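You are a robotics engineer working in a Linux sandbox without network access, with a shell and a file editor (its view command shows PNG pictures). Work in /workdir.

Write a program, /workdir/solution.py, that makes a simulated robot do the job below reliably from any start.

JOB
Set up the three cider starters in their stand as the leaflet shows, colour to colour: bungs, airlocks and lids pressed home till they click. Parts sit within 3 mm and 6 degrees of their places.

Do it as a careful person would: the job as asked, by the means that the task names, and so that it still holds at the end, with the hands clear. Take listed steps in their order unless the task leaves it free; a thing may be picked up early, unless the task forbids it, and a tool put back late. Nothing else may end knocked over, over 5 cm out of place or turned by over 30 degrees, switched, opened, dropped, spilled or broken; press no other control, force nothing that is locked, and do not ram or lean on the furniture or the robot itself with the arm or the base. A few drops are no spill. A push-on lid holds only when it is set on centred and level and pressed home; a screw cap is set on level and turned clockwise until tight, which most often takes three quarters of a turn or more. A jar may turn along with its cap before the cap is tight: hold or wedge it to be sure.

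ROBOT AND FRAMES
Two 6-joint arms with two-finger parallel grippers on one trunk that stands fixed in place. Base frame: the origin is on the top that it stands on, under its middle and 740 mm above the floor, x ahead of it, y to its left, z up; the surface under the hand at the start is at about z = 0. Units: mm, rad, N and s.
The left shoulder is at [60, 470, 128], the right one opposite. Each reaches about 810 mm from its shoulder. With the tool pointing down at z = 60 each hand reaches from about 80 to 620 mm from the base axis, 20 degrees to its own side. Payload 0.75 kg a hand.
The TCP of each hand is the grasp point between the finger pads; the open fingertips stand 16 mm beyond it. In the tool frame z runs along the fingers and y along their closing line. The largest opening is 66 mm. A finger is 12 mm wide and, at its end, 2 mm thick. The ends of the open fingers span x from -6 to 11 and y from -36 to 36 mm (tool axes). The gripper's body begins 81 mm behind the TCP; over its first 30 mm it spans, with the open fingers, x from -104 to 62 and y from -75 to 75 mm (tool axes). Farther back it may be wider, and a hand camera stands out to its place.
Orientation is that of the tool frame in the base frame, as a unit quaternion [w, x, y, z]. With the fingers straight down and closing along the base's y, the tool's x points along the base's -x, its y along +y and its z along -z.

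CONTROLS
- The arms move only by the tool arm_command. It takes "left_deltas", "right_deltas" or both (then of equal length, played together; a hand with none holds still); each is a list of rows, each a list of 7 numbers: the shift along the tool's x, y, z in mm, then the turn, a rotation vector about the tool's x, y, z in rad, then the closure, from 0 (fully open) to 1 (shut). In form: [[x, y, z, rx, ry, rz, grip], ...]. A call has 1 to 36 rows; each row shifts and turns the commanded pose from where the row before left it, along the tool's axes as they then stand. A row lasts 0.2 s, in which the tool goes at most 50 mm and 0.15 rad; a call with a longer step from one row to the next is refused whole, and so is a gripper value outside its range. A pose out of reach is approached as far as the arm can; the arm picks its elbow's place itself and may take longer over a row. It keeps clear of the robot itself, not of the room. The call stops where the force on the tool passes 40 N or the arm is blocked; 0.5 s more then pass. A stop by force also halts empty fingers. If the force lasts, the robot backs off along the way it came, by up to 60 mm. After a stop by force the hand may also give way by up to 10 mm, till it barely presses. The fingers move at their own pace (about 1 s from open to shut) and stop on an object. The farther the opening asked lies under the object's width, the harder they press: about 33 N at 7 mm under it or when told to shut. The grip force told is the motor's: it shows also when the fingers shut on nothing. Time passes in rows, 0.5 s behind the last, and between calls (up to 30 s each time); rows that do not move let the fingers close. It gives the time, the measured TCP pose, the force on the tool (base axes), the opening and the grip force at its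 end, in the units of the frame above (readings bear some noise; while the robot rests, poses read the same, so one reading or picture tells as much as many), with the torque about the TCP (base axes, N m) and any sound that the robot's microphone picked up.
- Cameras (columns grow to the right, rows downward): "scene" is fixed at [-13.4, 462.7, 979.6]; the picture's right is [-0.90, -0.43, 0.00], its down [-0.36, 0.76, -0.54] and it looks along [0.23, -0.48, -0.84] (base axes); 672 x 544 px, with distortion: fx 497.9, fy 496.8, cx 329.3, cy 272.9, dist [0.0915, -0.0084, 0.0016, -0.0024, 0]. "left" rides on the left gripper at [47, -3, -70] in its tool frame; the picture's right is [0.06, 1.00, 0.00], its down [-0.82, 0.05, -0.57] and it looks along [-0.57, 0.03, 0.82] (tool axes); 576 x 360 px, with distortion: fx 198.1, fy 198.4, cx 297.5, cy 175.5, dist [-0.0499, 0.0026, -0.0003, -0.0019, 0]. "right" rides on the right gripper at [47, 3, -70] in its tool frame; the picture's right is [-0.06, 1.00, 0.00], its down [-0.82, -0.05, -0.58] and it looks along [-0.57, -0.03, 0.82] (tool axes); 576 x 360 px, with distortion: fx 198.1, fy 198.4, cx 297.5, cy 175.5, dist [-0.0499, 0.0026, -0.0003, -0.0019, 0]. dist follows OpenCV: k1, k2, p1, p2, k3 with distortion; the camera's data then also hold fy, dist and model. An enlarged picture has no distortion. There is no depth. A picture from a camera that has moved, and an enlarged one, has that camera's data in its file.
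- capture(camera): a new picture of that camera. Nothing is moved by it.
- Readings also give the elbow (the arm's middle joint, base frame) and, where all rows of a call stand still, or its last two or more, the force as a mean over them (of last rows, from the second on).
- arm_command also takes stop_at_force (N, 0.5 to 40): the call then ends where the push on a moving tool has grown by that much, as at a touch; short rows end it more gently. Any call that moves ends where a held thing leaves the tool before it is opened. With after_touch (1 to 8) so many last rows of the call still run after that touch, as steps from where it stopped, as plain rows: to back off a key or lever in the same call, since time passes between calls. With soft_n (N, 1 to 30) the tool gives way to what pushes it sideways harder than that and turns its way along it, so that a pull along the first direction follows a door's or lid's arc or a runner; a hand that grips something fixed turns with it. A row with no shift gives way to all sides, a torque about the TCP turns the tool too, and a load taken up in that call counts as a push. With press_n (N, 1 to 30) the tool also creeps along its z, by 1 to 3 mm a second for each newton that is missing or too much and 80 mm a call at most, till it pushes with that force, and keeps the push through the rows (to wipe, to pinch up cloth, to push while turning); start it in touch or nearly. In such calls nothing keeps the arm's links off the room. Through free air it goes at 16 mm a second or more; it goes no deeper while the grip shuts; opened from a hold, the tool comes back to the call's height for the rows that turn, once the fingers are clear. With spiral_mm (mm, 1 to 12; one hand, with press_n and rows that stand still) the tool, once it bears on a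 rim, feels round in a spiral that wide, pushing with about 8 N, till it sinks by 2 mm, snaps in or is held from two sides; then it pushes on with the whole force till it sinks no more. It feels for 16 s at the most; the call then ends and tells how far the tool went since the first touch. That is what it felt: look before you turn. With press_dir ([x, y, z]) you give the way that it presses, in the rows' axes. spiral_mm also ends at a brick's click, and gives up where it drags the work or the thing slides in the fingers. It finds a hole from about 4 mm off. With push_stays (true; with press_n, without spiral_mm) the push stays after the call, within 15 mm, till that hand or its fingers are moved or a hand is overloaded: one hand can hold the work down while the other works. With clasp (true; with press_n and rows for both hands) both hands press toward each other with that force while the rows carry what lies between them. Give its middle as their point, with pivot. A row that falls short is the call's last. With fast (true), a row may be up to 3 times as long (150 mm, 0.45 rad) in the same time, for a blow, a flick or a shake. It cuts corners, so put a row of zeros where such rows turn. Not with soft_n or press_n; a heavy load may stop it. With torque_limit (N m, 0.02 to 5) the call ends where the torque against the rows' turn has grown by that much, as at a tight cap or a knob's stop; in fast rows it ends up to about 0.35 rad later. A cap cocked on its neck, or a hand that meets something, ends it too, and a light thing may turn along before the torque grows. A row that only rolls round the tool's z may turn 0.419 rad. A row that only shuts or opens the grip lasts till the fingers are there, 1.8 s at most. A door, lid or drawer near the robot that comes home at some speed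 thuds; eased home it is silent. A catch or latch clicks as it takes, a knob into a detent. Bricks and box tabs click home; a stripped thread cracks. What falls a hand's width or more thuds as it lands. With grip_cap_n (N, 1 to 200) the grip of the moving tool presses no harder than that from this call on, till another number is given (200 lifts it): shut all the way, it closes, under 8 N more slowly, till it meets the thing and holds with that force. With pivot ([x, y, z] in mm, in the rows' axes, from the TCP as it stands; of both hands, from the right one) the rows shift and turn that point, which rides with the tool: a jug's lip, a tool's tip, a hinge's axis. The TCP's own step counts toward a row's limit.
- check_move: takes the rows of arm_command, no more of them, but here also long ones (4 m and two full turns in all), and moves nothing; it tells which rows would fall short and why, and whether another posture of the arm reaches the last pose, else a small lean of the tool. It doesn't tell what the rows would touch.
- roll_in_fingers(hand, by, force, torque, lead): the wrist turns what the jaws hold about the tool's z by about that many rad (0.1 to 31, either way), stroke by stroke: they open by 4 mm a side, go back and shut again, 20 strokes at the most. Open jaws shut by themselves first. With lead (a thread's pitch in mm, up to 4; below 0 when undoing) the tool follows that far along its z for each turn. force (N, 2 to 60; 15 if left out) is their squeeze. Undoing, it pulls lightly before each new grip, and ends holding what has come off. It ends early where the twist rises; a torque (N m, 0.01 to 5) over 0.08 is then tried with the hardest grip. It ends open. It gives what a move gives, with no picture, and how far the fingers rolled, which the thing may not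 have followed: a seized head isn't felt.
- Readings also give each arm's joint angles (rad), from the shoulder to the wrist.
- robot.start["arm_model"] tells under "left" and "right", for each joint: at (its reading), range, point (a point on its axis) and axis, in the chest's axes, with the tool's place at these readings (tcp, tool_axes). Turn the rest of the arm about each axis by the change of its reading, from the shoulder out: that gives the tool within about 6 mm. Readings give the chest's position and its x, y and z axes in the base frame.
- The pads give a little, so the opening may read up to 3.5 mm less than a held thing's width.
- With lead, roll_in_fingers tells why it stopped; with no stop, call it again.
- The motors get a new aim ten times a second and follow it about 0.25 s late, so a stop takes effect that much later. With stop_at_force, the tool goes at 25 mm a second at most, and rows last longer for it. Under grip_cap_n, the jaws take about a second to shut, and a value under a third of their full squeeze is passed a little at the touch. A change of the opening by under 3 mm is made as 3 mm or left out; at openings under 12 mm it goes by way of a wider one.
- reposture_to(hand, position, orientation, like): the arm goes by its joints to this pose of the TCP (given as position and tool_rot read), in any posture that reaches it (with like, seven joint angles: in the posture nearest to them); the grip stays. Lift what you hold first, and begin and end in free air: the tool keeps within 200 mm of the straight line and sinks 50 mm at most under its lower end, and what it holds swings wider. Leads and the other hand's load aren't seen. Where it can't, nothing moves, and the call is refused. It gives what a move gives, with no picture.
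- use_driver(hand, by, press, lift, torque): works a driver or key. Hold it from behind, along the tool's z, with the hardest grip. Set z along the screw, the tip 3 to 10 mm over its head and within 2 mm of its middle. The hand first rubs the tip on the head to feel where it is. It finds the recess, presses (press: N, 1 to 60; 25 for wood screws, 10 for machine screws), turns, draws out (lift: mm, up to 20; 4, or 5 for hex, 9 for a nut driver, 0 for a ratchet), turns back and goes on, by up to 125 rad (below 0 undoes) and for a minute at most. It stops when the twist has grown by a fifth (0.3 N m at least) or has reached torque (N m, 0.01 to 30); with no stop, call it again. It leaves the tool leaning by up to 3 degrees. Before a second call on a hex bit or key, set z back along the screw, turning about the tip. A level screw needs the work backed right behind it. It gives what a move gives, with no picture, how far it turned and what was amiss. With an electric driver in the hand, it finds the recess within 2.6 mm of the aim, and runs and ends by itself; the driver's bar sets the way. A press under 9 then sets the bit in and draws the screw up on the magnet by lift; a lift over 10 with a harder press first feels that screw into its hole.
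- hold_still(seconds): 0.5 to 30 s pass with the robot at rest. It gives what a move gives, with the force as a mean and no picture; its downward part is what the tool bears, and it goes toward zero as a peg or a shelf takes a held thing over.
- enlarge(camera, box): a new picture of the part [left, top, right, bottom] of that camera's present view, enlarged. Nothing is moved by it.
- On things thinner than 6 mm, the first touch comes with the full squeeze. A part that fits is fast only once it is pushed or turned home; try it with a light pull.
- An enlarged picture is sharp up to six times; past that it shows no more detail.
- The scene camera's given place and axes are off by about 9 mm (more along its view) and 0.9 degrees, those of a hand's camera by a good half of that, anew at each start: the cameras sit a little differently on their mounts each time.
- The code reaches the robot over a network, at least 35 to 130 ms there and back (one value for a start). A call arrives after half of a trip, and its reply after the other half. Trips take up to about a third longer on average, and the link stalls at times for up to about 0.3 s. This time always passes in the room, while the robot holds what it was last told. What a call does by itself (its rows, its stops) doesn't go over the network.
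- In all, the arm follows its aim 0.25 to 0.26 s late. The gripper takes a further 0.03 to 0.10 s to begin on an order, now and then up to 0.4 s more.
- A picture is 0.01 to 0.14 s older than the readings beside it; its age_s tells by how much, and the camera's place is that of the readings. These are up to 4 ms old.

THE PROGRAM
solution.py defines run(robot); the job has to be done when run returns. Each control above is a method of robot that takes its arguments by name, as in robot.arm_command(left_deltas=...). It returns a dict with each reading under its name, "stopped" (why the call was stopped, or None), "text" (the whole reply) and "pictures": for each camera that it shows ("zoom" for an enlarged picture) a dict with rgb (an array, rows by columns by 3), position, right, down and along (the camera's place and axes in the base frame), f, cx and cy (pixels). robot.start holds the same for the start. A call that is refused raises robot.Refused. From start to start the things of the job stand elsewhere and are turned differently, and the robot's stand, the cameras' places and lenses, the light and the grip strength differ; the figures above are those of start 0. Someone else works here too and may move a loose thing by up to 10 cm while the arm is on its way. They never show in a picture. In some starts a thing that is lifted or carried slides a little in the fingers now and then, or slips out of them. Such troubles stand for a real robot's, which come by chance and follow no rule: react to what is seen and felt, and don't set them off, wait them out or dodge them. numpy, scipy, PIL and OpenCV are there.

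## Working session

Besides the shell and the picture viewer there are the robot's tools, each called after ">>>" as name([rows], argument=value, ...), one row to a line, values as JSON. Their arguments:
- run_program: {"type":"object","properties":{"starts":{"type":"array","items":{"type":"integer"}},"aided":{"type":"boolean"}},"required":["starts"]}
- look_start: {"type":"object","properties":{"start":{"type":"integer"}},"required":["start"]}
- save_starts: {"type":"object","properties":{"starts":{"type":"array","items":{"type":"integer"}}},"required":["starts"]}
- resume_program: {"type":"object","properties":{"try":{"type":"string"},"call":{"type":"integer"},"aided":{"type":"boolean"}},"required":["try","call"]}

Start 0 reads:
t: 0.0
left_position: [395.6, 470.6, 204.5]
left_tool_rot: [-0.004, 0.0, 1.0, 0.0]
left_force: [0.1, 0.4, 0.3]
left_moment: [-0.01, 0.03, -0.01]
left_gripper_width: 66.0
left_finger_force: 0.0
left_joint angles: [-0.002, -0.068, 0.0, 1.73, 0.0, 1.491, -0.003]
left_elbow: [99.0, 469.9, 431.0]
right_position: [345.2, -453.8, 325.3]
right_tool_rot: [-0.004, -0.001, 1.0, -0.002]
right_force: [0.6, 0.4, -0.6]
right_moment: [-0.03, -0.02, -0.04]
right_gripper_width: 66.0
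right_finger_force: 0.1
right_joint angles: [0.058, -0.192, 0.0, 1.454, -0.003, 1.888, 0.054]
right_elbow: [62.0, -470.1, 434.0]
chest position: [0.1, 0.2, 128.1]
chest axes: [[1.0, 0.0004, 0.0], [-0.0004, 1.0, 0.0], [0.0, 0.0, 1.0]]
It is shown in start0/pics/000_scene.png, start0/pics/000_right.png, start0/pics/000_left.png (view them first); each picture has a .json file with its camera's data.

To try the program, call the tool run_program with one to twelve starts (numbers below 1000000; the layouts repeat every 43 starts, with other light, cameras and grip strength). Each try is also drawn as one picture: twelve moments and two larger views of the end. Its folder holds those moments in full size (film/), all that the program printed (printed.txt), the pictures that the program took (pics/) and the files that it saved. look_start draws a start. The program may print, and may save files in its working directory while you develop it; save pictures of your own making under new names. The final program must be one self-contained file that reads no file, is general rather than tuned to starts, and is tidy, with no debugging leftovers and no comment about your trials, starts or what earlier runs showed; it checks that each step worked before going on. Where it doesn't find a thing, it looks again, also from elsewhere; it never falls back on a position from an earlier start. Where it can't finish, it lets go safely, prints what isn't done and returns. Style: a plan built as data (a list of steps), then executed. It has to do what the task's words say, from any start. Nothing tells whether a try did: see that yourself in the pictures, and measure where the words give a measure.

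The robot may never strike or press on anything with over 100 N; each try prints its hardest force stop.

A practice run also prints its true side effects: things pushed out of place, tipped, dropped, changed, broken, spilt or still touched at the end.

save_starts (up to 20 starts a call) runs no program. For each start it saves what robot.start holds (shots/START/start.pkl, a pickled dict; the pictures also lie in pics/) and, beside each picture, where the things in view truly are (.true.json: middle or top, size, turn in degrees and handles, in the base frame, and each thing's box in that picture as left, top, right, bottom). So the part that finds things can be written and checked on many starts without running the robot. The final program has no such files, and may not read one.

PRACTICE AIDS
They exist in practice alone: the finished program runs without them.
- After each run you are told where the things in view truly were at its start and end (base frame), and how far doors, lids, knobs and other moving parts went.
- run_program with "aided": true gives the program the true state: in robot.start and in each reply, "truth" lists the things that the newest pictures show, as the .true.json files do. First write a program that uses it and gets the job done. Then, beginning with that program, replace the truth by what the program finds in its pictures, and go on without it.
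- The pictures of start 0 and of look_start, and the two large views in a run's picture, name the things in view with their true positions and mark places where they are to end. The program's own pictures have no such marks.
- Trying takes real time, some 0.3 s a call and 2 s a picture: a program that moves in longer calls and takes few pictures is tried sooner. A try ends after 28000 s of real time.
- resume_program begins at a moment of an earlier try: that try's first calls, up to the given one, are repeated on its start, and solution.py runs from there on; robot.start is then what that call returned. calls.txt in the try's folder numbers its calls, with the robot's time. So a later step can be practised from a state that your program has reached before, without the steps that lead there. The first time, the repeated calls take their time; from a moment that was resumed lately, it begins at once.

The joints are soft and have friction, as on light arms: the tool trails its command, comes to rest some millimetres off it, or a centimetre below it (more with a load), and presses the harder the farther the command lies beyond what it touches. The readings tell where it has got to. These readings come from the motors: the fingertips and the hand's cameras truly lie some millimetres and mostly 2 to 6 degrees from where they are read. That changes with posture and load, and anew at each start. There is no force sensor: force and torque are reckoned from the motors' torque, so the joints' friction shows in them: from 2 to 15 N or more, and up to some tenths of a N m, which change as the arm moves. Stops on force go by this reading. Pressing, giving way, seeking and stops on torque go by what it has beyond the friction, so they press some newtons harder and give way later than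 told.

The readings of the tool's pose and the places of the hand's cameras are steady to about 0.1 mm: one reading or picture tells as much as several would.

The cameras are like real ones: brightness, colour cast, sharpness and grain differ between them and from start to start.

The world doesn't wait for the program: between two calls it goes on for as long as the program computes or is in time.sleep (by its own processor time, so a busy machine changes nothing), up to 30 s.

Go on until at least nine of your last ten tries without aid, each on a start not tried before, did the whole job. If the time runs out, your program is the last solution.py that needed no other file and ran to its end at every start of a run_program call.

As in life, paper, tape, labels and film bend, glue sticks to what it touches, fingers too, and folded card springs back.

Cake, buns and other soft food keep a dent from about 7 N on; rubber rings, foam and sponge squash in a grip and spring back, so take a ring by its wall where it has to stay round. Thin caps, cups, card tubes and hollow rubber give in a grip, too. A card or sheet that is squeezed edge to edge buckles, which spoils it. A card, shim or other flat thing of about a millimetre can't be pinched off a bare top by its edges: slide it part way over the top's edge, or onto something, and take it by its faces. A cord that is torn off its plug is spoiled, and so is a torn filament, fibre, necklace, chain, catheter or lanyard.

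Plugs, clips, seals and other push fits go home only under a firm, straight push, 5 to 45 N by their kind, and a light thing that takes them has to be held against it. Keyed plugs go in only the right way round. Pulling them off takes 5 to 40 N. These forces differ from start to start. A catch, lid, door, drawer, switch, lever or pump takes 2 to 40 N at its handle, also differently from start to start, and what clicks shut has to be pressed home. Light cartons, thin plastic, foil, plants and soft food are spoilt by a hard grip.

```bash
cd /workdir; ls -laR . | head -50; cat start0/pics/*.json; nproc; free -g; python3 -c "import cv2, numpy, scipy; print(cv2.__version__, numpy.__version__, scipy.__version__)"
```

```text
.:
total 16
drwxr-xr-x  4 agent agent 4096 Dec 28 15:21 .
drwxr-xr-x 22 root  root  4096 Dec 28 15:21 ..
drwxr-xr-x  2 agent agent 4096 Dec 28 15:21 pics
drwxr-xr-x  3 agent agent 4096 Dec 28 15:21 start0

./pics:
total 8
drwxr-xr-x 2 agent agent 4096 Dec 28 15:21 .
drwxr-xr-x 4 agent agent 4096 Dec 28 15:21 ..

./start0:
total 12
drwxr-xr-x 3 agent agent 4096 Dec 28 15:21 .
drwxr-xr-x 4 agent agent 4096 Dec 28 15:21 ..
drwxr-xr-x 2 agent agent 4096 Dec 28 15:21 pics

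./start0/pics:
total 1100
drwxr-xr-x 2 agent agent   4096 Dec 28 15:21 .
drwxr-xr-x 3 agent agent   4096 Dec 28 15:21 ..
-rw-r--r-- 1 agent agent    275 Jan  1  1970 000_left.json
-rw-r--r-- 1 agent agent 221591 Jan  1  1970 000_left.png
-rw-r--r-- 1 agent agent    277 Jan  1  1970 000_right.json
-rw-r--r-- 1 agent agent 334268 Jan  1  1970 000_right.png
-rw-r--r-- 1 agent agent    275 Jan  1  1970 000_scene.json
-rw-r--r-- 1 agent agent 544181 Jan  1  1970 000_scene.png
{"position": [348.3, 468.0, 275.0], "right": [-0.0604, 0.9982, -0.0003], "down": [0.8221, 0.0499, 0.5672], "along": [0.5662, 0.034, -0.8236], "f": 198.1, "cx": 297.5, "cy": 175.5, "fy": 198.4, "dist": [-0.0499, 0.0026, -0.0003, -0.0019, 0], "model": "radial", "age_s": 0.086}{"position": [297.5, -451.1, 395.8], "right": [0.0579, 0.9983, -0.0044], "down": [0.8216, -0.0451, 0.5683], "along": [0.5671, -0.0365, -0.8229], "f": 198.1, "cx": 297.5, "cy": 175.5, "fy": 198.4, "dist": [-0.0499, 0.0026, -0.0003, -0.0019, 0], "model": "radial", "age_s": 0.08}{"position": [-13.4, 462.7, 979.6], "right": [-0.9018, -0.4322, 0.0], "down": [-0.3646, 0.7606, -0.5372], "along": [0.2322, -0.4844, -0.8434], "f": 497.9, "cx": 329.3, "cy": 272.9, "fy": 496.8, "dist": [0.0915, -0.0084, 0.0016, -0.0024, 0], "model": "radial", "age_s": 0.105}2
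               total        used        free      shared  buff/cache   available
Mem:               3           0           3           0           0           3
Swap:              0           0           0
4.12.0 2.3.5 1.16.1
```

View /workdir/start0/pics/000_scene.png

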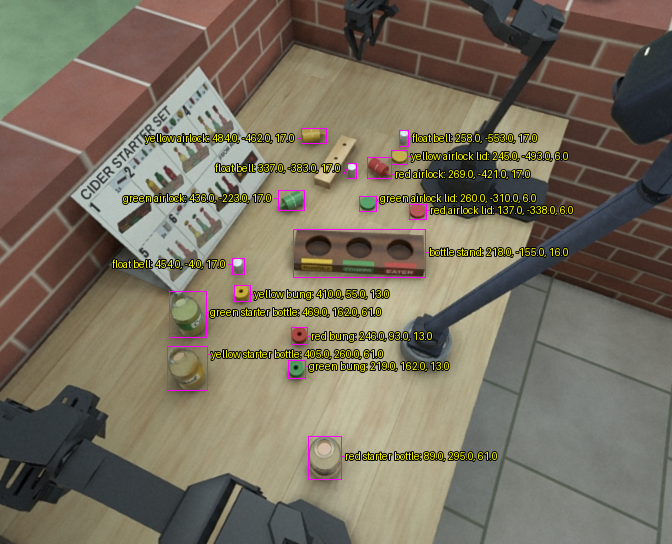

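View /workdir/start0/pics/000_right.png

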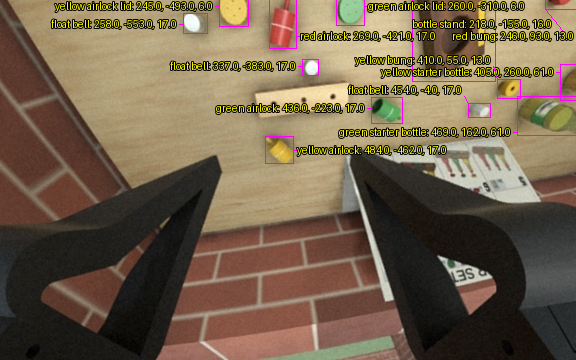

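View /workdir/start0/pics/000_left.png

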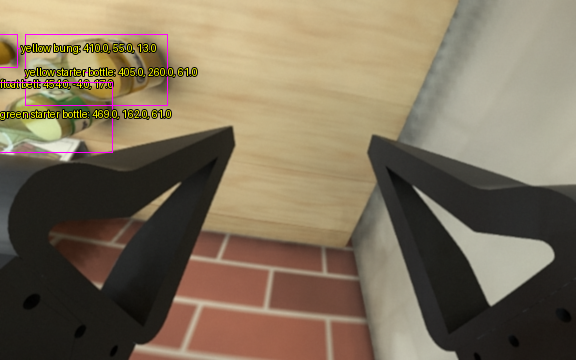

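>>> save_starts(starts=[0,1,2,3,4,5,6,7,8,9,10,11,12,13,14,15,16,17,18,19])

```text
shots/0: start.pkl, pics/000_scene.true.json, pics/000_right.true.json, pics/000_left.true.json
shots/1: start.pkl, pics/000_scene.true.json, pics/000_right.true.json, pics/000_left.true.json
shots/2: start.pkl, pics/000_scene.true.json, pics/000_right.true.json, pics/000_left.true.json
shots/3: start.pkl, pics/000_scene.true.json, pics/000_right.true.json, pics/000_left.true.json
shots/4: start.pkl, pics/000_scene.true.json, pics/000_right.true.json, pics/000_left.true.json
shots/5: start.pkl, pics/000_scene.true.json, pics/000_right.true.json, pics/000_left.true.json
shots/6: start.pkl, pics/000_scene.true.json, pics/000_right.true.json, pics/000_left.true.json
shots/7: start.pkl, pics/000_scene.true.json, pics/000_right.true.json, pics/000_left.true.json
shots/8: start.pkl, pics/000_scene.true.json, pics/000_right.true.json, pics/000_left.true.json
shots/9: start.pkl, pics/000_scene.true.json, pics/000_right.true.json, pics/000_left.true.json
shots/10: start.pkl, pics/000_scene.true.json, pics/000_right.true.json, pics/000_left.true.json
shots/11: start.pkl, pics/000_scene.true.json, pics/000_right.true.json, pics/000_left.true.json
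shots/12: start.pkl, pics/000_scene.true.json, pics/000_right.true.json, pics/000_left.true.json
shots/13: start.pkl, pics/000_scene.true.json, pics/000_right.true.json, pics/000_left.true.json
shots/14: start.pkl, pics/000_scene.true.json, pics/000_right.true.json, pics/000_left.true.json
shots/15: start.pkl, pics/000_scene.true.json, pics/000_right.true.json, pics/000_left.true.json
shots/16: start.pkl, pics/000_scene.true.json, pics/000_right.true.json, pics/000_left.true.json
shots/17: start.pkl, pics/000_scene.true.json, pics/000_right.true.json, pics/000_left.true.json
shots/18: start.pkl, pics/000_scene.true.json, pics/000_right.true.json, pics/000_left.true.json
shots/19: start.pkl, pics/000_scene.true.json, pics/000_right.true.json, pics/000_left.true.json
```

```bash
cd /workdir; cat > solution.py <<'EOF'
import numpy as np, pickle
from PIL import Image
def run(robot):
    s = robot.start
    print({k:(v if k not in('pictures',) else None) for k,v in s.items()})
    for i,b in enumerate([[60,60,280,300],[70,130,190,230],[130,60,250,160],[120,190,240,290],[170,120,290,220],[280,110,440,230],[280,210,440,300],[150,240,320,400]]):
        r = robot.enlarge(camera='scene', box=b)
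        p = r['pictures']['zoom']
        print(r['text'])
        print({k:(v if k!='rgb' else v.shape) for k,v in p.items()})
        Image.fromarray(p['rgb']).save('z%d.png'%i)
EOF
```

```text
(no output)
```

>>> run_program(starts=[0], aided=true)

```text
start 0: the program ran to its end; ended at 2 s after 8 calls; force stops 0; side effects: none; picture: runs/002_start0/film.png
truly, at the start (base frame, mm): bottle stand middle [218.0, -155.0, 16.0], turned -159.0 degrees; yellow starter bottle middle [405.0, 260.0, 61.0], turned -155.0 degrees; float bell middle [454.0, -4.0, 17.0], turned -93.0 degrees; green starter bottle middle [469.0, 162.0, 61.0], turned -68.0 degrees; float bell middle [337.0, -383.0, 17.0], turned 102.0 degrees; red starter bottle middle [89.0, 295.0, 61.0], turned -153.0 degrees; float bell middle [258.0, -553.0, 17.0], turned -107.0 degrees; yellow bung middle [410.0, 55.0, 13.0], turned -137.0 degrees; yellow airlock middle [484.0, -462.0, 17.0], turned 35.0 degrees; yellow airlock lid middle [245.0, -493.0, 6.0], turned -7.0 degrees; green bung middle [219.0, 162.0, 13.0], turned 51.0 degrees; green airlock middle [436.0, -223.0, 17.0], turned -120.0 degrees; green airlock lid middle [260.0, -310.0, 6.0], turned 55.0 degrees; red bung middle [246.0, 93.0, 13.0], turned -117.0 degrees; red airlock middle [269.0, -421.0, 17.0], turned -20.0 degrees; red airlock lid middle [137.0, -338.0, 6.0], turned -44.0 degrees
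truly, at the end (base frame, mm): bottle stand middle [218.0, -155.0, 16.0], turned -159.0 degrees; yellow starter bottle middle [405.0, 260.0, 61.0], turned -155.0 degrees; float bell middle [454.0, -4.0, 17.0], turned -93.0 degrees; green starter bottle middle [469.0, 162.0, 61.0], turned -68.0 degrees; float bell middle [337.0, -383.0, 17.0], turned 102.0 degrees; red starter bottle middle [89.0, 295.0, 61.0], turned -153.0 degrees; float bell middle [258.0, -553.0, 17.0], turned -107.0 degrees; yellow bung middle [410.0, 55.0, 13.0], turned -137.0 degrees; yellow airlock middle [484.0, -462.0, 17.0], turned 35.0 degrees; yellow airlock lid middle [245.0, -493.0, 6.0], turned -7.0 degrees; green bung middle [219.0, 162.0, 13.0], turned 51.0 degrees; green airlock middle [436.0, -223.0, 17.0], turned -120.0 degrees; green airlock lid middle [260.0, -310.0, 6.0], turned 55.0 degrees; red bung middle [246.0, 93.0, 13.0], turned -117.0 degrees; red airlock middle [269.0, -421.0, 17.0], turned -20.0 degrees; red airlock lid middle [137.0, -338.0, 6.0], turned -44.0 degrees
], 'tool_axes': [[-1.0, -0.0018, 0.0082], [-0.0018, 1.0, -0.0038], [-0.0082, -0.0038, -1.0]]}}}
2.29 times; it has an f, cx and cy of its own
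{'position': array([-13.4, 462.7, 979.6]), 'right': array([-0.9018, -0.4322,  0.    ]), 'down': array([-0.3646,  0.7606, -0.5372]), 'along': array([ 0.2322, -0.4844, -0.8434]), 'f': 1141.4, 'cx': 691.3, 'cy': 481.7, 'age_s': 0.089, 'rgb': (544, 672, 3)}
5.49 times; it has an f, cx and cy of its own
{'position': array([-13.4, 462.7, 979.6]), 'right': array([-0.9018, -0.4322,  0.    ]), 'down': array([-0.3646,  0.7606, -0.5372]), 'along': array([ 0.2322, -0.4844, -0.8434]), 'f': 2731.4, 'cx': 1404.3, 'cy': 775.0, 'age_s': 0.081, 'rgb': (544, 672, 3)}
5.51 times; it has an f, cx and cy of its own
{'position': array([-13.4, 462.7, 979.6]), 'right': array([-0.9018, -0.4322,  0.    ]), 'down': array([-0.3646,  0.7606, -0.5372]), 'along': array([ 0.2322, -0.4844, -0.8434]), 'f': 2744.5, 'cx': 1088.1, 'cy': 1156.5, 'age_s': 0.107, 'rgb': (544, 672, 3)}
5.46 times; it has an f, cx and cy of its own
{'position': array([-13.4, 462.7, 979.6]), 'right': array([-0.9018, -0.4322,  0.    ]), 'down': array([-0.3646,  0.7606, -0.5372]), 'along': array([ 0.2322, -0.4844, -0.8434]), 'f': 2716.1, 'cx': 1138.3, 'cy': 450.9, 'age_s': 0.099, 'rgb': (544, 672, 3)}
5.47 times; it has an f, cx and cy of its own
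{'position': array([-13.4, 462.7, 979.6]), 'right': array([-0.9018, -0.4322,  0.    ]), 'down': array([-0.3646,  0.7606, -0.5372]), 'along': array([ 0.2322, -0.4844, -0.8434]), 'f': 2722.6, 'cx': 872.5, 'cy': 831.1, 'age_s': 0.091, 'rgb': (544, 672, 3)}
4.21 times; it has an f, cx and cy of its own
{'position': array([-13.4, 462.7, 979.6]), 'right': array([-0.9018, -0.4322,  0.    ]), 'down': array([-0.3646,  0.7606, -0.5372]), 'along': array([ 0.2322, -0.4844, -0.8434]), 'f': 2097.2, 'cx': 207.1, 'cy': 703.1, 'age_s': 0.097, 'rgb': (544, 672, 3)}
4.21 times; it has an f, cx and cy of its own
{'position': array([-13.4, 462.7, 979.6]), 'right': array([-0.9018, -0.4322,  0.    ]), 'down': array([-0.3646,  0.7606, -0.5372]), 'along': array([ 0.2322, -0.4844, -0.8434]), 'f': 2097.2, 'cx': 207.1, 'cy': 347.4, 'age_s': 0.096, 'rgb': (544, 672, 3)}
3.41 times; it has an f, cx and cy of its own
{'position': array([-13.4, 462.7, 979.6]), 'right': array([-0.9018, -0.4322,  0.    ]), 'down': array([-0.3646,  0.7606, -0.5372]), 'along': array([ 0.2322, -0.4844, -0.8434]), 'f': 1698.6, 'cx': 653.1, 'cy': 112.5, 'age_s': 0.085, 'rgb': (544, 672, 3)}
```

```bash
cd /workdir; ls . runs runs/002_start0 runs/002_start0/*/; head -c 6000 runs/002_start0/printed.txt; echo; cat shots/0/pics/000_scene.true.json
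```

```text
.:
pics
runs
shots
solution.py
start0

runs:
002_start0

runs/002_start0:
calls.txt
film
film.png
pics
printed.txt
solution.py
z0.png
z1.png
z2.png
z3.png
z4.png
z5.png
z6.png
z7.png

runs/002_start0/film/:
00_0s.png
01_0s.png
02_0s.png
03_0s.png
04_0s.png
05_0s.png
06_2s.png
07_2s.png
08_2s.png
09_2s.png
10_2s.png
11_2s.png

runs/002_start0/pics/:
000_left.json
000_left.png
000_right.json
000_right.png
000_scene.json
000_scene.png
001_zoom.json
001_zoom.png
002_zoom.json
002_zoom.png
003_zoom.json
003_zoom.png
004_zoom.json
004_zoom.png
005_zoom.json
005_zoom.png
006_zoom.json
006_zoom.png
007_zoom.json
007_zoom.png
008_zoom.json
008_zoom.png
{'stopped': None, 'text': 't: 0.0\nleft_position: [395.6, 470.6, 204.5]\nleft_tool_rot: [-0.004, 0.0, 1.0, 0.0]\nleft_force: [0.1, 0.4, 0.3]\nleft_moment: [-0.01, 0.03, -0.01]\nleft_gripper_width: 66.0\nleft_finger_force: 0.0\nleft_joint angles: [-0.002, -0.068, 0.0, 1.73, 0.0, 1.491, -0.003]\nleft_elbow: [99.0, 469.9, 431.0]\nright_position: [345.2, -453.8, 325.3]\nright_tool_rot: [-0.004, -0.001, 1.0, -0.002]\nright_force: [0.6, 0.4, -0.6]\nright_moment: [-0.03, -0.02, -0.04]\nright_gripper_width: 66.0\nright_finger_force: 0.1\nright_joint angles: [0.058, -0.192, 0.0, 1.454, -0.003, 1.888, 0.054]\nright_elbow: [62.0, -470.1, 434.0]\nchest position: [0.1, 0.2, 128.1]\nchest axes: [[1.0, 0.0004, 0.0], [-0.0004, 1.0, 0.0], [0.0, 0.0, 1.0]]', 't': 0.0, 'left_position': [395.6, 470.6, 204.5], 'left_tool_rot': [-0.004, 0.0, 1.0, 0.0], 'left_force': [0.1, 0.4, 0.3], 'left_moment': [-0.01, 0.03, -0.01], 'left_gripper_width': 66.0, 'left_finger_force': 0.0, 'left_joint angles': [-0.002, -0.068, 0.0, 1.73, 0.0, 1.491, -0.003], 'left_elbow': [99.0, 469.9, 431.0], 'right_position': [345.2, -453.8, 325.3], 'right_tool_rot': [-0.004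, -0.001, 1.0, -0.002], 'right_force': [0.6, 0.4, -0.6], 'right_moment': [-0.03, -0.02, -0.04], 'right_gripper_width': 66.0, 'right_finger_force': 0.1, 'right_joint angles': [0.058, -0.192, 0.0, 1.454, -0.003, 1.888, 0.054], 'right_elbow': [62.0, -470.1, 434.0], 'chest position': [0.1, 0.2, 128.1], 'chest axes': [[1.0, 0.0004, 0.0], [-0.0004, 1.0, 0.0], [0.0, 0.0, 1.0]], 'truth': [{'name': 'bottle stand', 'centre': [218.0, -155.0, 16.0], 'size': [300.0, 96.0, 32.0], 'yaw': -159.0, 'tilt': 0, 'foot_top_z': [0.0, 32.0]}, {'name': 'yellow starter bottle', 'centre': [405.0, 260.0, 61.0], 'size': [56.0, 56.0, 122.0], 'yaw': -155.0, 'tilt': 0, 'foot_top_z': [0.0, 122.0]}, {'name': 'float bell', 'centre': [454.0, -4.0, 17.0], 'size': [22.0, 22.0, 34.0], 'yaw': -93.0, 'tilt': 0, 'foot_top_z': [0.0, 34.0]}, {'name': 'green starter bottle', 'centre': [469.0, 162.0, 61.0], 'size': [56.0, 56.0, 122.0], 'yaw': -68.0, 'tilt': 0, 'foot_top_z': [0.0, 122.0]}, {'name': 'float bell', 'centre': [337.0, -383.0, 17.0], 'size': [22.0, 22.0, 34.0], 'yaw': 102.0, 'tilt': 0, 'foot_top_z': [0.0, 34.0]}, {'name': 'red starter bottle', 'centre': [89.0, 295.0, 61.0], 'size': [56.0, 56.0, 122.0], 'yaw': -153.0, 'tilt': 0, 'foot_top_z': [0.0, 122.0]}, {'name': 'float bell', 'centre': [258.0, -553.0, 17.0], 'size': [22.0, 22.0, 34.0], 'yaw': -107.0, 'tilt': 0, 'foot_top_z': [0.0, 34.0]}, {'name': 'yellow bung', 'centre': [410.0, 55.0, 13.0], 'size': [33.0, 31.0, 26.0], 'yaw': -137.0, 'tilt': 0, 'foot_top_z': [0.0, 26.0]}, {'name': 'yellow airlock', 'centre': [484.0, -462.0, 17.0], 'size': [34.0, 34.0, 66.0], 'yaw': 35.0, 'tilt': 90, 'foot_top_z': [0.0, 34.0]}, {'name': 'yellow airlock lid', 'centre': [245.0, -493.0, 6.0], 'size': [41.0, 41.0, 11.0], 'yaw': -7.0, 'tilt': 0, 'foot_top_z': [0.0, 11.0]}, {'name':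 'green bung', 'centre': [219.0, 162.0, 13.0], 'size': [33.0, 31.0, 26.0], 'yaw': 51.0, 'tilt': 0, 'foot_top_z': [0.0, 26.0]}, {'name': 'green airlock', 'centre': [436.0, -223.0, 17.0], 'size': [34.0, 34.0, 66.0], 'yaw': -120.0, 'tilt': 90, 'foot_top_z': [0.0, 34.0]}, {'name': 'green airlock lid', 'centre': [260.0, -310.0, 6.0], 'size': [41.0, 41.0, 11.0], 'yaw': 55.0, 'tilt': 0, 'foot_top_z': [0.0, 11.0]}, {'name': 'red bung', 'centre': [246.0, 93.0, 13.0], 'size': [33.0, 31.0, 26.0], 'yaw': -117.0, 'tilt': 0, 'foot_top_z': [0.0, 26.0]}, {'name': 'red airlock', 'centre': [269.0, -421.0, 17.0], 'size': [34.0, 34.0, 66.0], 'yaw': -20.0, 'tilt': 90, 'foot_top_z': [0.0, 34.0]}, {'name': 'red airlock lid', 'centre': [137.0, -338.0, 6.0], 'size': [41.0, 41.0, 11.0], 'yaw': -44.0, 'tilt': 0, 'foot_top_z': [0.0, 11.0]}], 'pictures': None, 'arm_model': {'left': {'at': [-0.00227, -0.06859, 0.0, 1.73014, 0.0007, 1.48999, -0.00279], 'range': [[-3.05433, 3.05433], [-1.81514, 1.22173], [0.0, 0.0], [0.03491, 3.10669], [-3.05433, 3.05433], [-1.8326, 2.19911], [-3.05433, 3.05433]], 'point': [[60.0, 470.0, -48.0], [60.0, 470.0, 0.0], [60.0, 470.0, 0.0], [98.9, 470.1, 303.4], [298.0, 470.6, 285.3], [397.6, 470.8, 276.2], [396.6, 470.7, 171.5]], 'axis': [[0.0, 0.0, -1.0], [-0.0024, 1.0, 0.0], [0.0, 0.0, 0.0], [-0.0024, 1.0, 0.0], [-0.9959, -0.0023, 0.0906], [-0.0024, 1.0, -0.0006], [0.01, 0.0007, 1.0]], 'slides': [False, False, False, False, False, False, False], 'tcp': [395.7, 470.7, 76.5], 'tool_axes': [[-1.0, -0.0004, 0.0092], [-0.0004, 1.0, -0.0006], [-0.0092, -0.0007, -1.0]]}, 'right': {'at': [0.05829, -0.19129, 0.0, 1.45351, -0.00349, 1.88862, 0.05463], 'range': [[-3.05433, 3.05433], [-1.81514, 1.22173], [0.0, 0.0], [0.03491, 3.10669], [-3.05433, 3.05433], [-1.8326, 2.19911], [-3.05433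, 3.05433]], 'point': [[60.0, -470.0, -48.0], [60.0, -470.0, 0.0], [60.0, -470.0, 0.0], [61.4, -469.9, 305.9], [251.7, -458.8, 366.6], [346.8, -453.3, 397.0], [345.8, -453.7, 292.3]], 'axis': [[0.0, 0.0, 1.0], [-0.0582, 0.9983, 0.0], [0.0, 0.0, 0.0], [-0.0582, 0.9983, 0.0], [0.9512, 0.0554, 0.3037], [-0.0571, 0.9984, -0.0033], [-0.009, -0.0038, -1.0]], 'slides': [False, False, False, False, False, False, False], 'tcp': [345.1, -454.0, 197.3], 'tool_axes': [[-1.0, -0.0018, 0.0082], [-0.0018, 1.0, -0.0038], [-0.0082, -0.0038, -1.0]]}}}
2.29 times; it has an f, cx and cy of its own
{'position': array([-13.4, 462.7, 979.6]), 'right': array([-0.9018, -0.4322,  0.    ]), 'down': array([-0.3646,  0.7606, -0.5372]), 'along': array([ 0.2322, -0.4844, -0.8434]), 'f': 1141.4, 'cx': 691.3, 'cy': 481.7, 'age_s': 0.089, 'rgb': (544, 672, 3)}
5.49 times; it has an f, cx and cy of its own
{'position': array([-13.4, 462.7, 979.6]), 'right': array([-0.9018, -0.4322,  0.    ]), 'down': array([-0.3646,  0.7606, -0.5372]), 'along': array([ 0.2322, -0.4844, -0.8434]), 'f': 2731.4, 'cx': 1404.3, 'cy': 775.0, 'age_s': 0.081, 'rgb': (544, 672, 3)}
5.51 times; it has an f, cx and cy of its own
{'position': array([-13.4, 462.7, 979.6]), 'right': array([-0.90
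{"time_s": 0.0, "things": [{"name": "bottle stand", "centre": [218.0, -155.0, 16.0], "size": [300.0, 96.0, 32.0], "yaw": -159.0, "tilt": 0, "foot_top_z": [0.0, 32.0], "box": [293, 229, 425, 277]}, {"name": "yellow starter bottle", "centre": [405.0, 260.0, 61.0], "size": [56.0, 56.0, 122.0], "yaw": -155.0, "tilt": 0, "foot_top_z": [0.0, 122.0], "box": [167, 346, 207, 390]}, {"name": "float bell", "centre": [454.0, -4.0, 17.0], "size": [22.0, 22.0, 34.0], "yaw": -93.0, "tilt": 0, "foot_top_z": [0.0, 34.0], "box": [232, 258, 244, 274]}, {"name": "green starter bottle", "centre": [469.0, 162.0, 61.0], "size": [56.0, 56.0, 122.0], "yaw": -68.0, "tilt": 0, "foot_top_z": [0.0, 122.0], "box": [169, 291, 206, 337]}, {"name": "float bell", "centre": [337.0, -383.0, 17.0], "size": [22.0, 22.0, 34.0], "yaw": 102.0, "tilt": 0, "foot_top_z": [0.0, 34.0], "box": [347, 163, 356, 178]}, {"name": "red starter bottle", "centre": [89.0, 295.0, 61.0], "size": [56.0, 56.0, 122.0], "yaw": -153.0, "tilt": 0, "foot_top_z": [0.0, 122.0], "box": [308, 436, 341, 479]}, {"name": "float bell", "centre": [258.0, -553.0, 17.0], "size": [22.0, 22.0, 34.0], "yaw": -107.0, "tilt": 0, "foot_top_z": [0.0, 34.0], "box": [399, 130, 408, 146]}, {"name": "yellow bung", "centre": [410.0, 55.0, 13.0], "size": [33.0, 31.0, 26.0], "yaw": -137.0, "tilt": 0, "foot_top_z": [0.0, 26.0], "box": [234, 285, 250, 301]}, {"name": "yellow airlock", "centre": [484.0, -462.0, 17.0], "size": [34.0, 34.0, 66.0], "yaw": 35.0, "tilt": 90, "foot_top_z": [0.0, 34.0], "box": [301, 128, 326, 143]}, {"name": "yellow airlock lid", "centre": [245.0, -493.0, 6.0], "size": [41.0, 41.0, 11.0], "yaw": -7.0, "tilt": 0, "foot_top_z": [0.0, 11.0], "box": [391, 150, 407, 164]}, {"name": "green bung", "centre": [219.0, 162.0, 13.0], "size": [33.0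, 31.0, 26.0], "yaw": 51.0, "tilt": 0, "foot_top_z": [0.0, 26.0], "box": [288, 360, 305, 378]}, {"name": "green airlock", "centre": [436.0, -223.0, 17.0], "size": [34.0, 34.0, 66.0], "yaw": -120.0, "tilt": 90, "foot_top_z": [0.0, 34.0], "box": [278, 190, 304, 210]}, {"name": "green airlock lid", "centre": [260.0, -310.0, 6.0], "size": [41.0, 41.0, 11.0], "yaw": 55.0, "tilt": 0, "foot_top_z": [0.0, 11.0], "box": [359, 196, 376, 211]}, {"name": "red bung", "centre": [246.0, 93.0, 13.0], "size": [33.0, 31.0, 26.0], "yaw": -117.0, "tilt": 0, "foot_top_z": [0.0, 26.0], "box": [291, 327, 307, 344]}, {"name": "red airlock", "centre": [269.0, -421.0, 17.0], "size": [34.0, 34.0, 66.0], "yaw": -20.0, "tilt": 90, "foot_top_z": [0.0, 34.0], "box": [367, 157, 391, 178]}, {"name": "red airlock lid", "centre": [137.0, -338.0, 6.0], "size": [41.0, 41.0, 11.0], "yaw": -44.0, "tilt": 0, "foot_top_z": [0.0, 11.0], "box": [409, 204, 426, 219]}]}
```

View /workdir/runs/002_start0/z0.png

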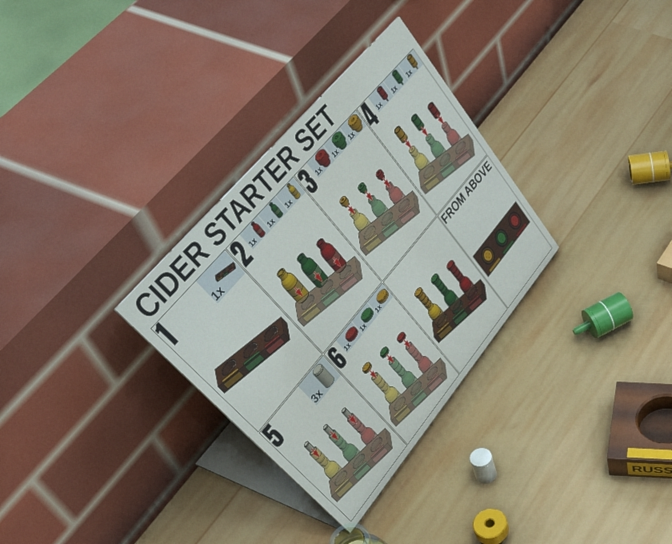

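View /workdir/runs/002_start0/z1.png

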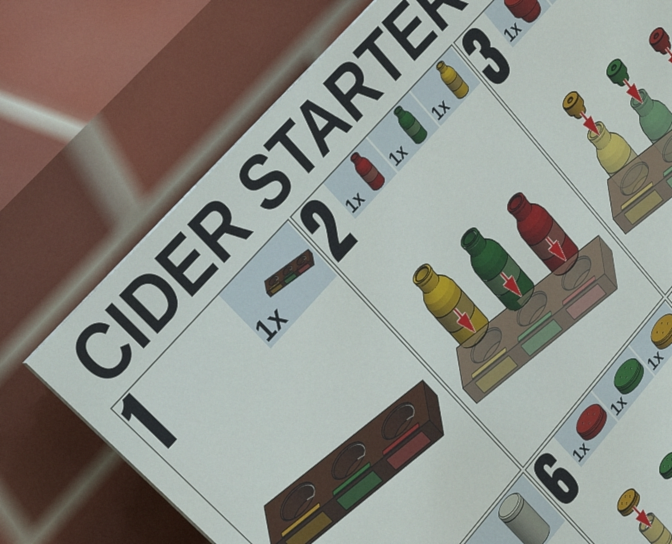

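View /workdir/runs/002_start0/z2.png

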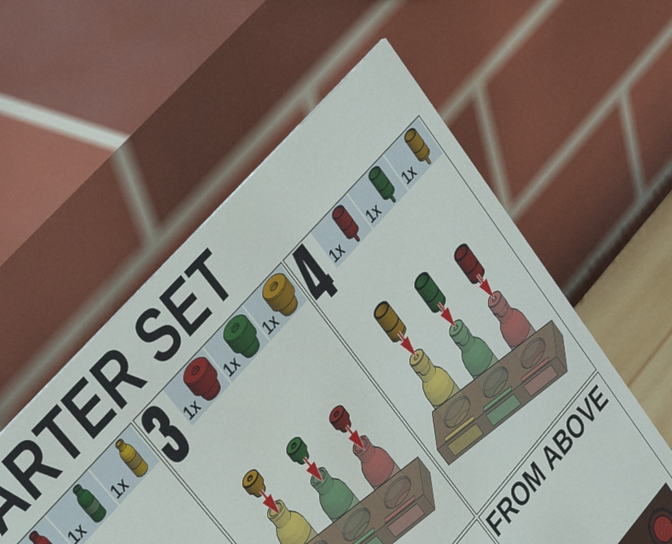

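View /workdir/runs/002_start0/z3.png

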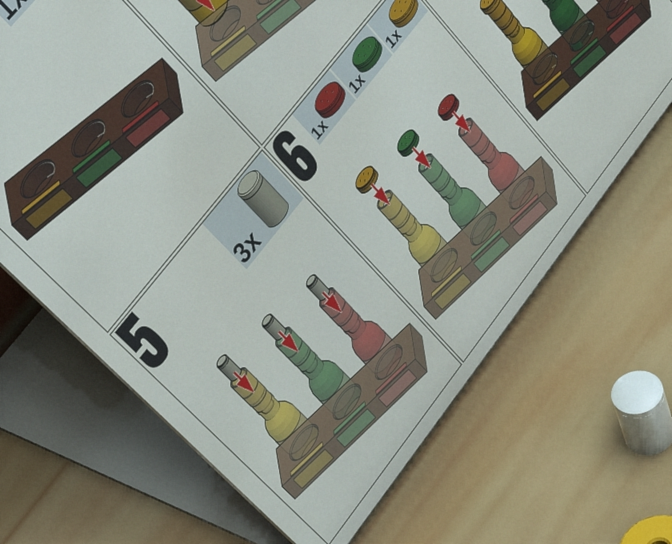

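View /workdir/runs/002_start0/z5.png

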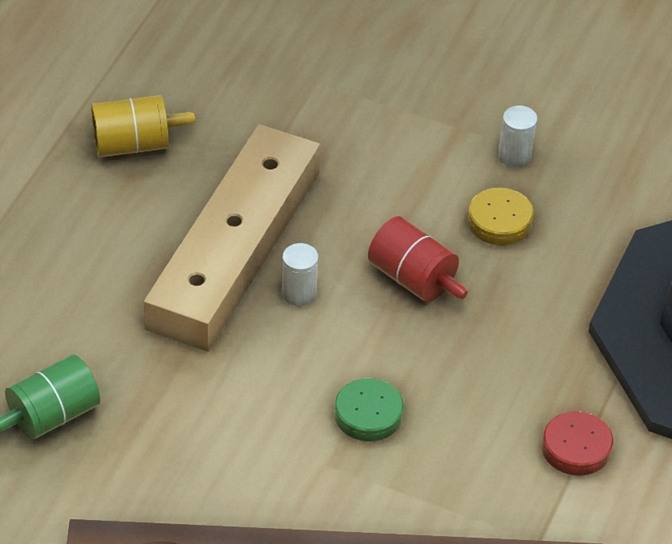

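View /workdir/runs/002_start0/z6.png

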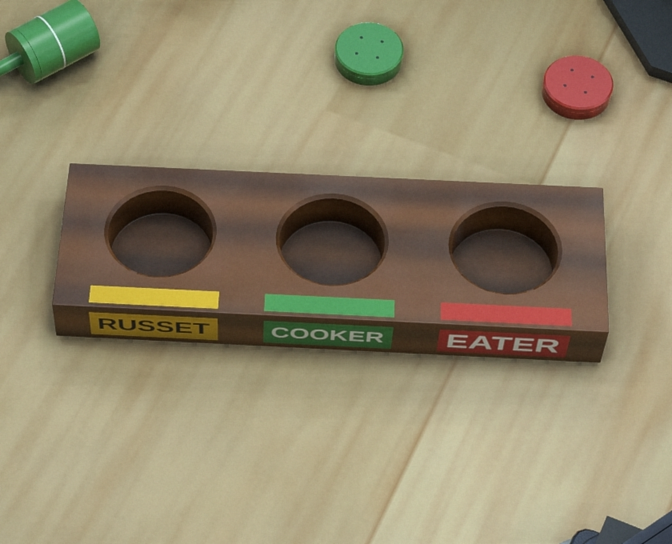

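View /workdir/runs/002_start0/z7.png

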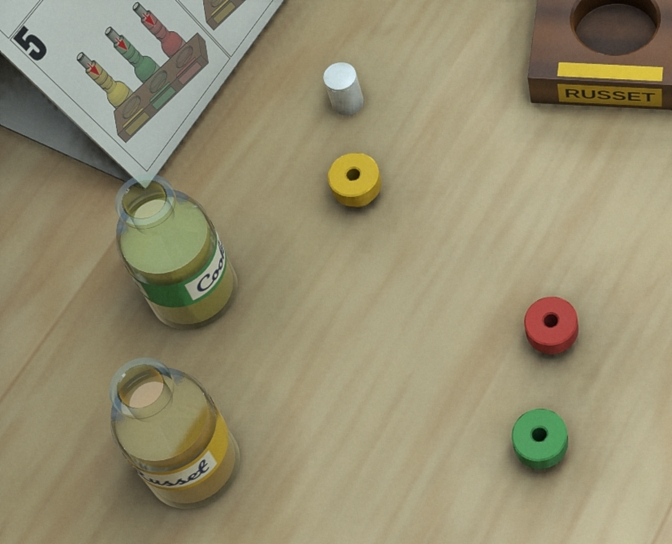

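```bash
cd /workdir; python3 -c "
from PIL import Image
for k in range(0,20,6):
    W=Image.new('RGB',(672*3,544*2))
    for i in range(6):
        if k+i<20: W.paste(Image.open(f'shots/{k+i}/pics/000_scene.png'),(672*(i%3),544*(i//3)))
    W.save(f'/tmp/m{k}.png')
"
python3 - <<'EOF'
import pickle, numpy as np
for i in range(20):
    s=pickle.load(open(f'/workdir/shots/{i}/start.pkl','rb'))
    p=s['pictures']['scene']
    print(i, list(s.keys()) if i==0 else '', p['position'], p['along'], p['f'], s['left_position'], s['right_position'], s['chest position'])
EOF
```

```text
0 ['stopped', 'text', 't', 'left_position', 'left_tool_rot', 'left_force', 'left_moment', 'left_gripper_width', 'left_finger_force', 'left_joint angles', 'left_elbow', 'right_position', 'right_tool_rot', 'right_force', 'right_moment', 'right_gripper_width', 'right_finger_force', 'right_joint angles', 'right_elbow', 'chest position', 'chest axes', 'pictures', 'arm_model'] [-13.4 462.7 979.6] [ 0.2322 -0.4844 -0.8434] 497.9 [395.6, 470.6, 204.5] [345.2, -453.8, 325.3] [0.1, 0.2, 128.1]
1  [  15.4 -595.1  875. ] [ 0.2795  0.5424 -0.7922] 593.8 [341.8, 94.7, 258.2] [396.2, -470.0, 256.9] [0.1, 0.1, 127.8]
2  [-109.4  217.2 1060.2] [ 0.3971 -0.1209 -0.9098] 598.8 [290.1, 13.5, 218.7] [270.2, -228.6, 319.6] [-0.0, -0.3, 127.9]
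3  [  18.5  419.7 1036.3] [ 0.217  -0.1915 -0.9572] 498.0 [395.2, 259.6, 220.2] [344.8, -79.4, 218.6] [0.0, -0.1, 128.0]
4  [  95.  -473.7  947.6] [ 0.2326  0.5415 -0.8079] 554.6 [308.3, 283.6, 287.8] [287.5, -39.0, 267.6] [-0.0, -0.0, 127.9]
5  [-412.8 -877.9 1520.9] [ 0.4168  0.475  -0.775 ] 726.9 [345.6, 78.8, 252.1] [396.4, -469.7, 249.2] [-0.1, 0.0, 128.0]
6  [ -471.5 -1147.   1404.4] [ 0.3378  0.6066 -0.7197] 726.9 [290.2, 24.8, 257.0] [371.4, -241.5, 221.8] [0.1, 0.0, 128.1]
7  [-331.2  749.6 1097.6] [ 0.5227 -0.4968 -0.6928] 726.9 [370.1, 196.2, 220.0] [330.2, -128.1, 219.8] [-0.0, -0.2, 128.1]
8  [-433.7 -663.4  689.6] [ 0.6477  0.5436 -0.5338] 685.1 [289.6, 9.5, 219.3] [430.5, -390.0, 244.5] [0.3, 0.0, 127.9]
9  [-336.2  889.9 1589.2] [ 0.3608 -0.4172 -0.8341] 726.9 [333.1, 121.0, 219.3] [325.2, -140.1, 243.2] [0.1, -0.0, 127.9]
10  [-507.6 -431.7  357.9] [ 0.8213  0.5113 -0.2531] 511.3 [333.2, 120.0, 257.7] [324.0, -142.7, 221.1] [-0.2, 0.1, 128.0]
11  [-151.4   72.4 1461.1] [ 0.2908  0.052  -0.9554] 654.8 [276.7, 221.6, 311.9] [289.4, -14.6, 217.7] [-0.0, 0.0, 128.0]
12  [ -85.7 -453.2  872.3] [ 0.3779  0.4931 -0.7836] 726.9 [324.1, 145.0, 270.9] [325.2, -139.3, 219.8] [0.1, 0.0, 127.9]
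13  [-432.3 -915.  1352.9] [ 0.4362  0.5669 -0.6988] 726.9 [332.8, 123.1, 256.5] [369.5, -195.0, 220.8] [0.1, -0.0, 127.9]
14  [-549.9 -880.9 1390.9] [ 0.5098  0.478  -0.7153] 726.9 [290.1, 12.0, 218.1] [282.5, -213.8, 296.5] [0.1, 0.0, 128.0]
15  [-318.6  697.3 1167.6] [ 0.4193 -0.4745 -0.774 ] 726.9 [340.5, 97.4, 219.4] [294.5, -197.2, 301.1] [-0.0, -0.1, 128.0]
16  [  27.3  -48.1 1146.4] [ 0.2497  0.1332 -0.9591] 506.9 [295.5, 196.9, 293.9] [342.2, -89.8, 219.0] [0.0, 0.0, 127.8]
17  [-84.2 400.8 951.4] [ 0.3736 -0.3775 -0.8473] 478.1 [338.6, 105.8, 219.7] [295.4, -195.1, 270.9] [-0.2, -0.1, 128.0]
18  [-148.8 -691.1  725.6] [ 0.4256  0.6408 -0.6389] 521.9 [330.2, 128.5, 220.3] [396.2, -470.6, 214.6] [0.1, -0.1, 127.8]
19  [-252.9  499.9  897.4] [ 0.4664 -0.4484 -0.7625] 517.3 [350.3, 54.2, 219.0] [376.0, -274.4, 222.0] [0.2, -0.0, 128.0]
```

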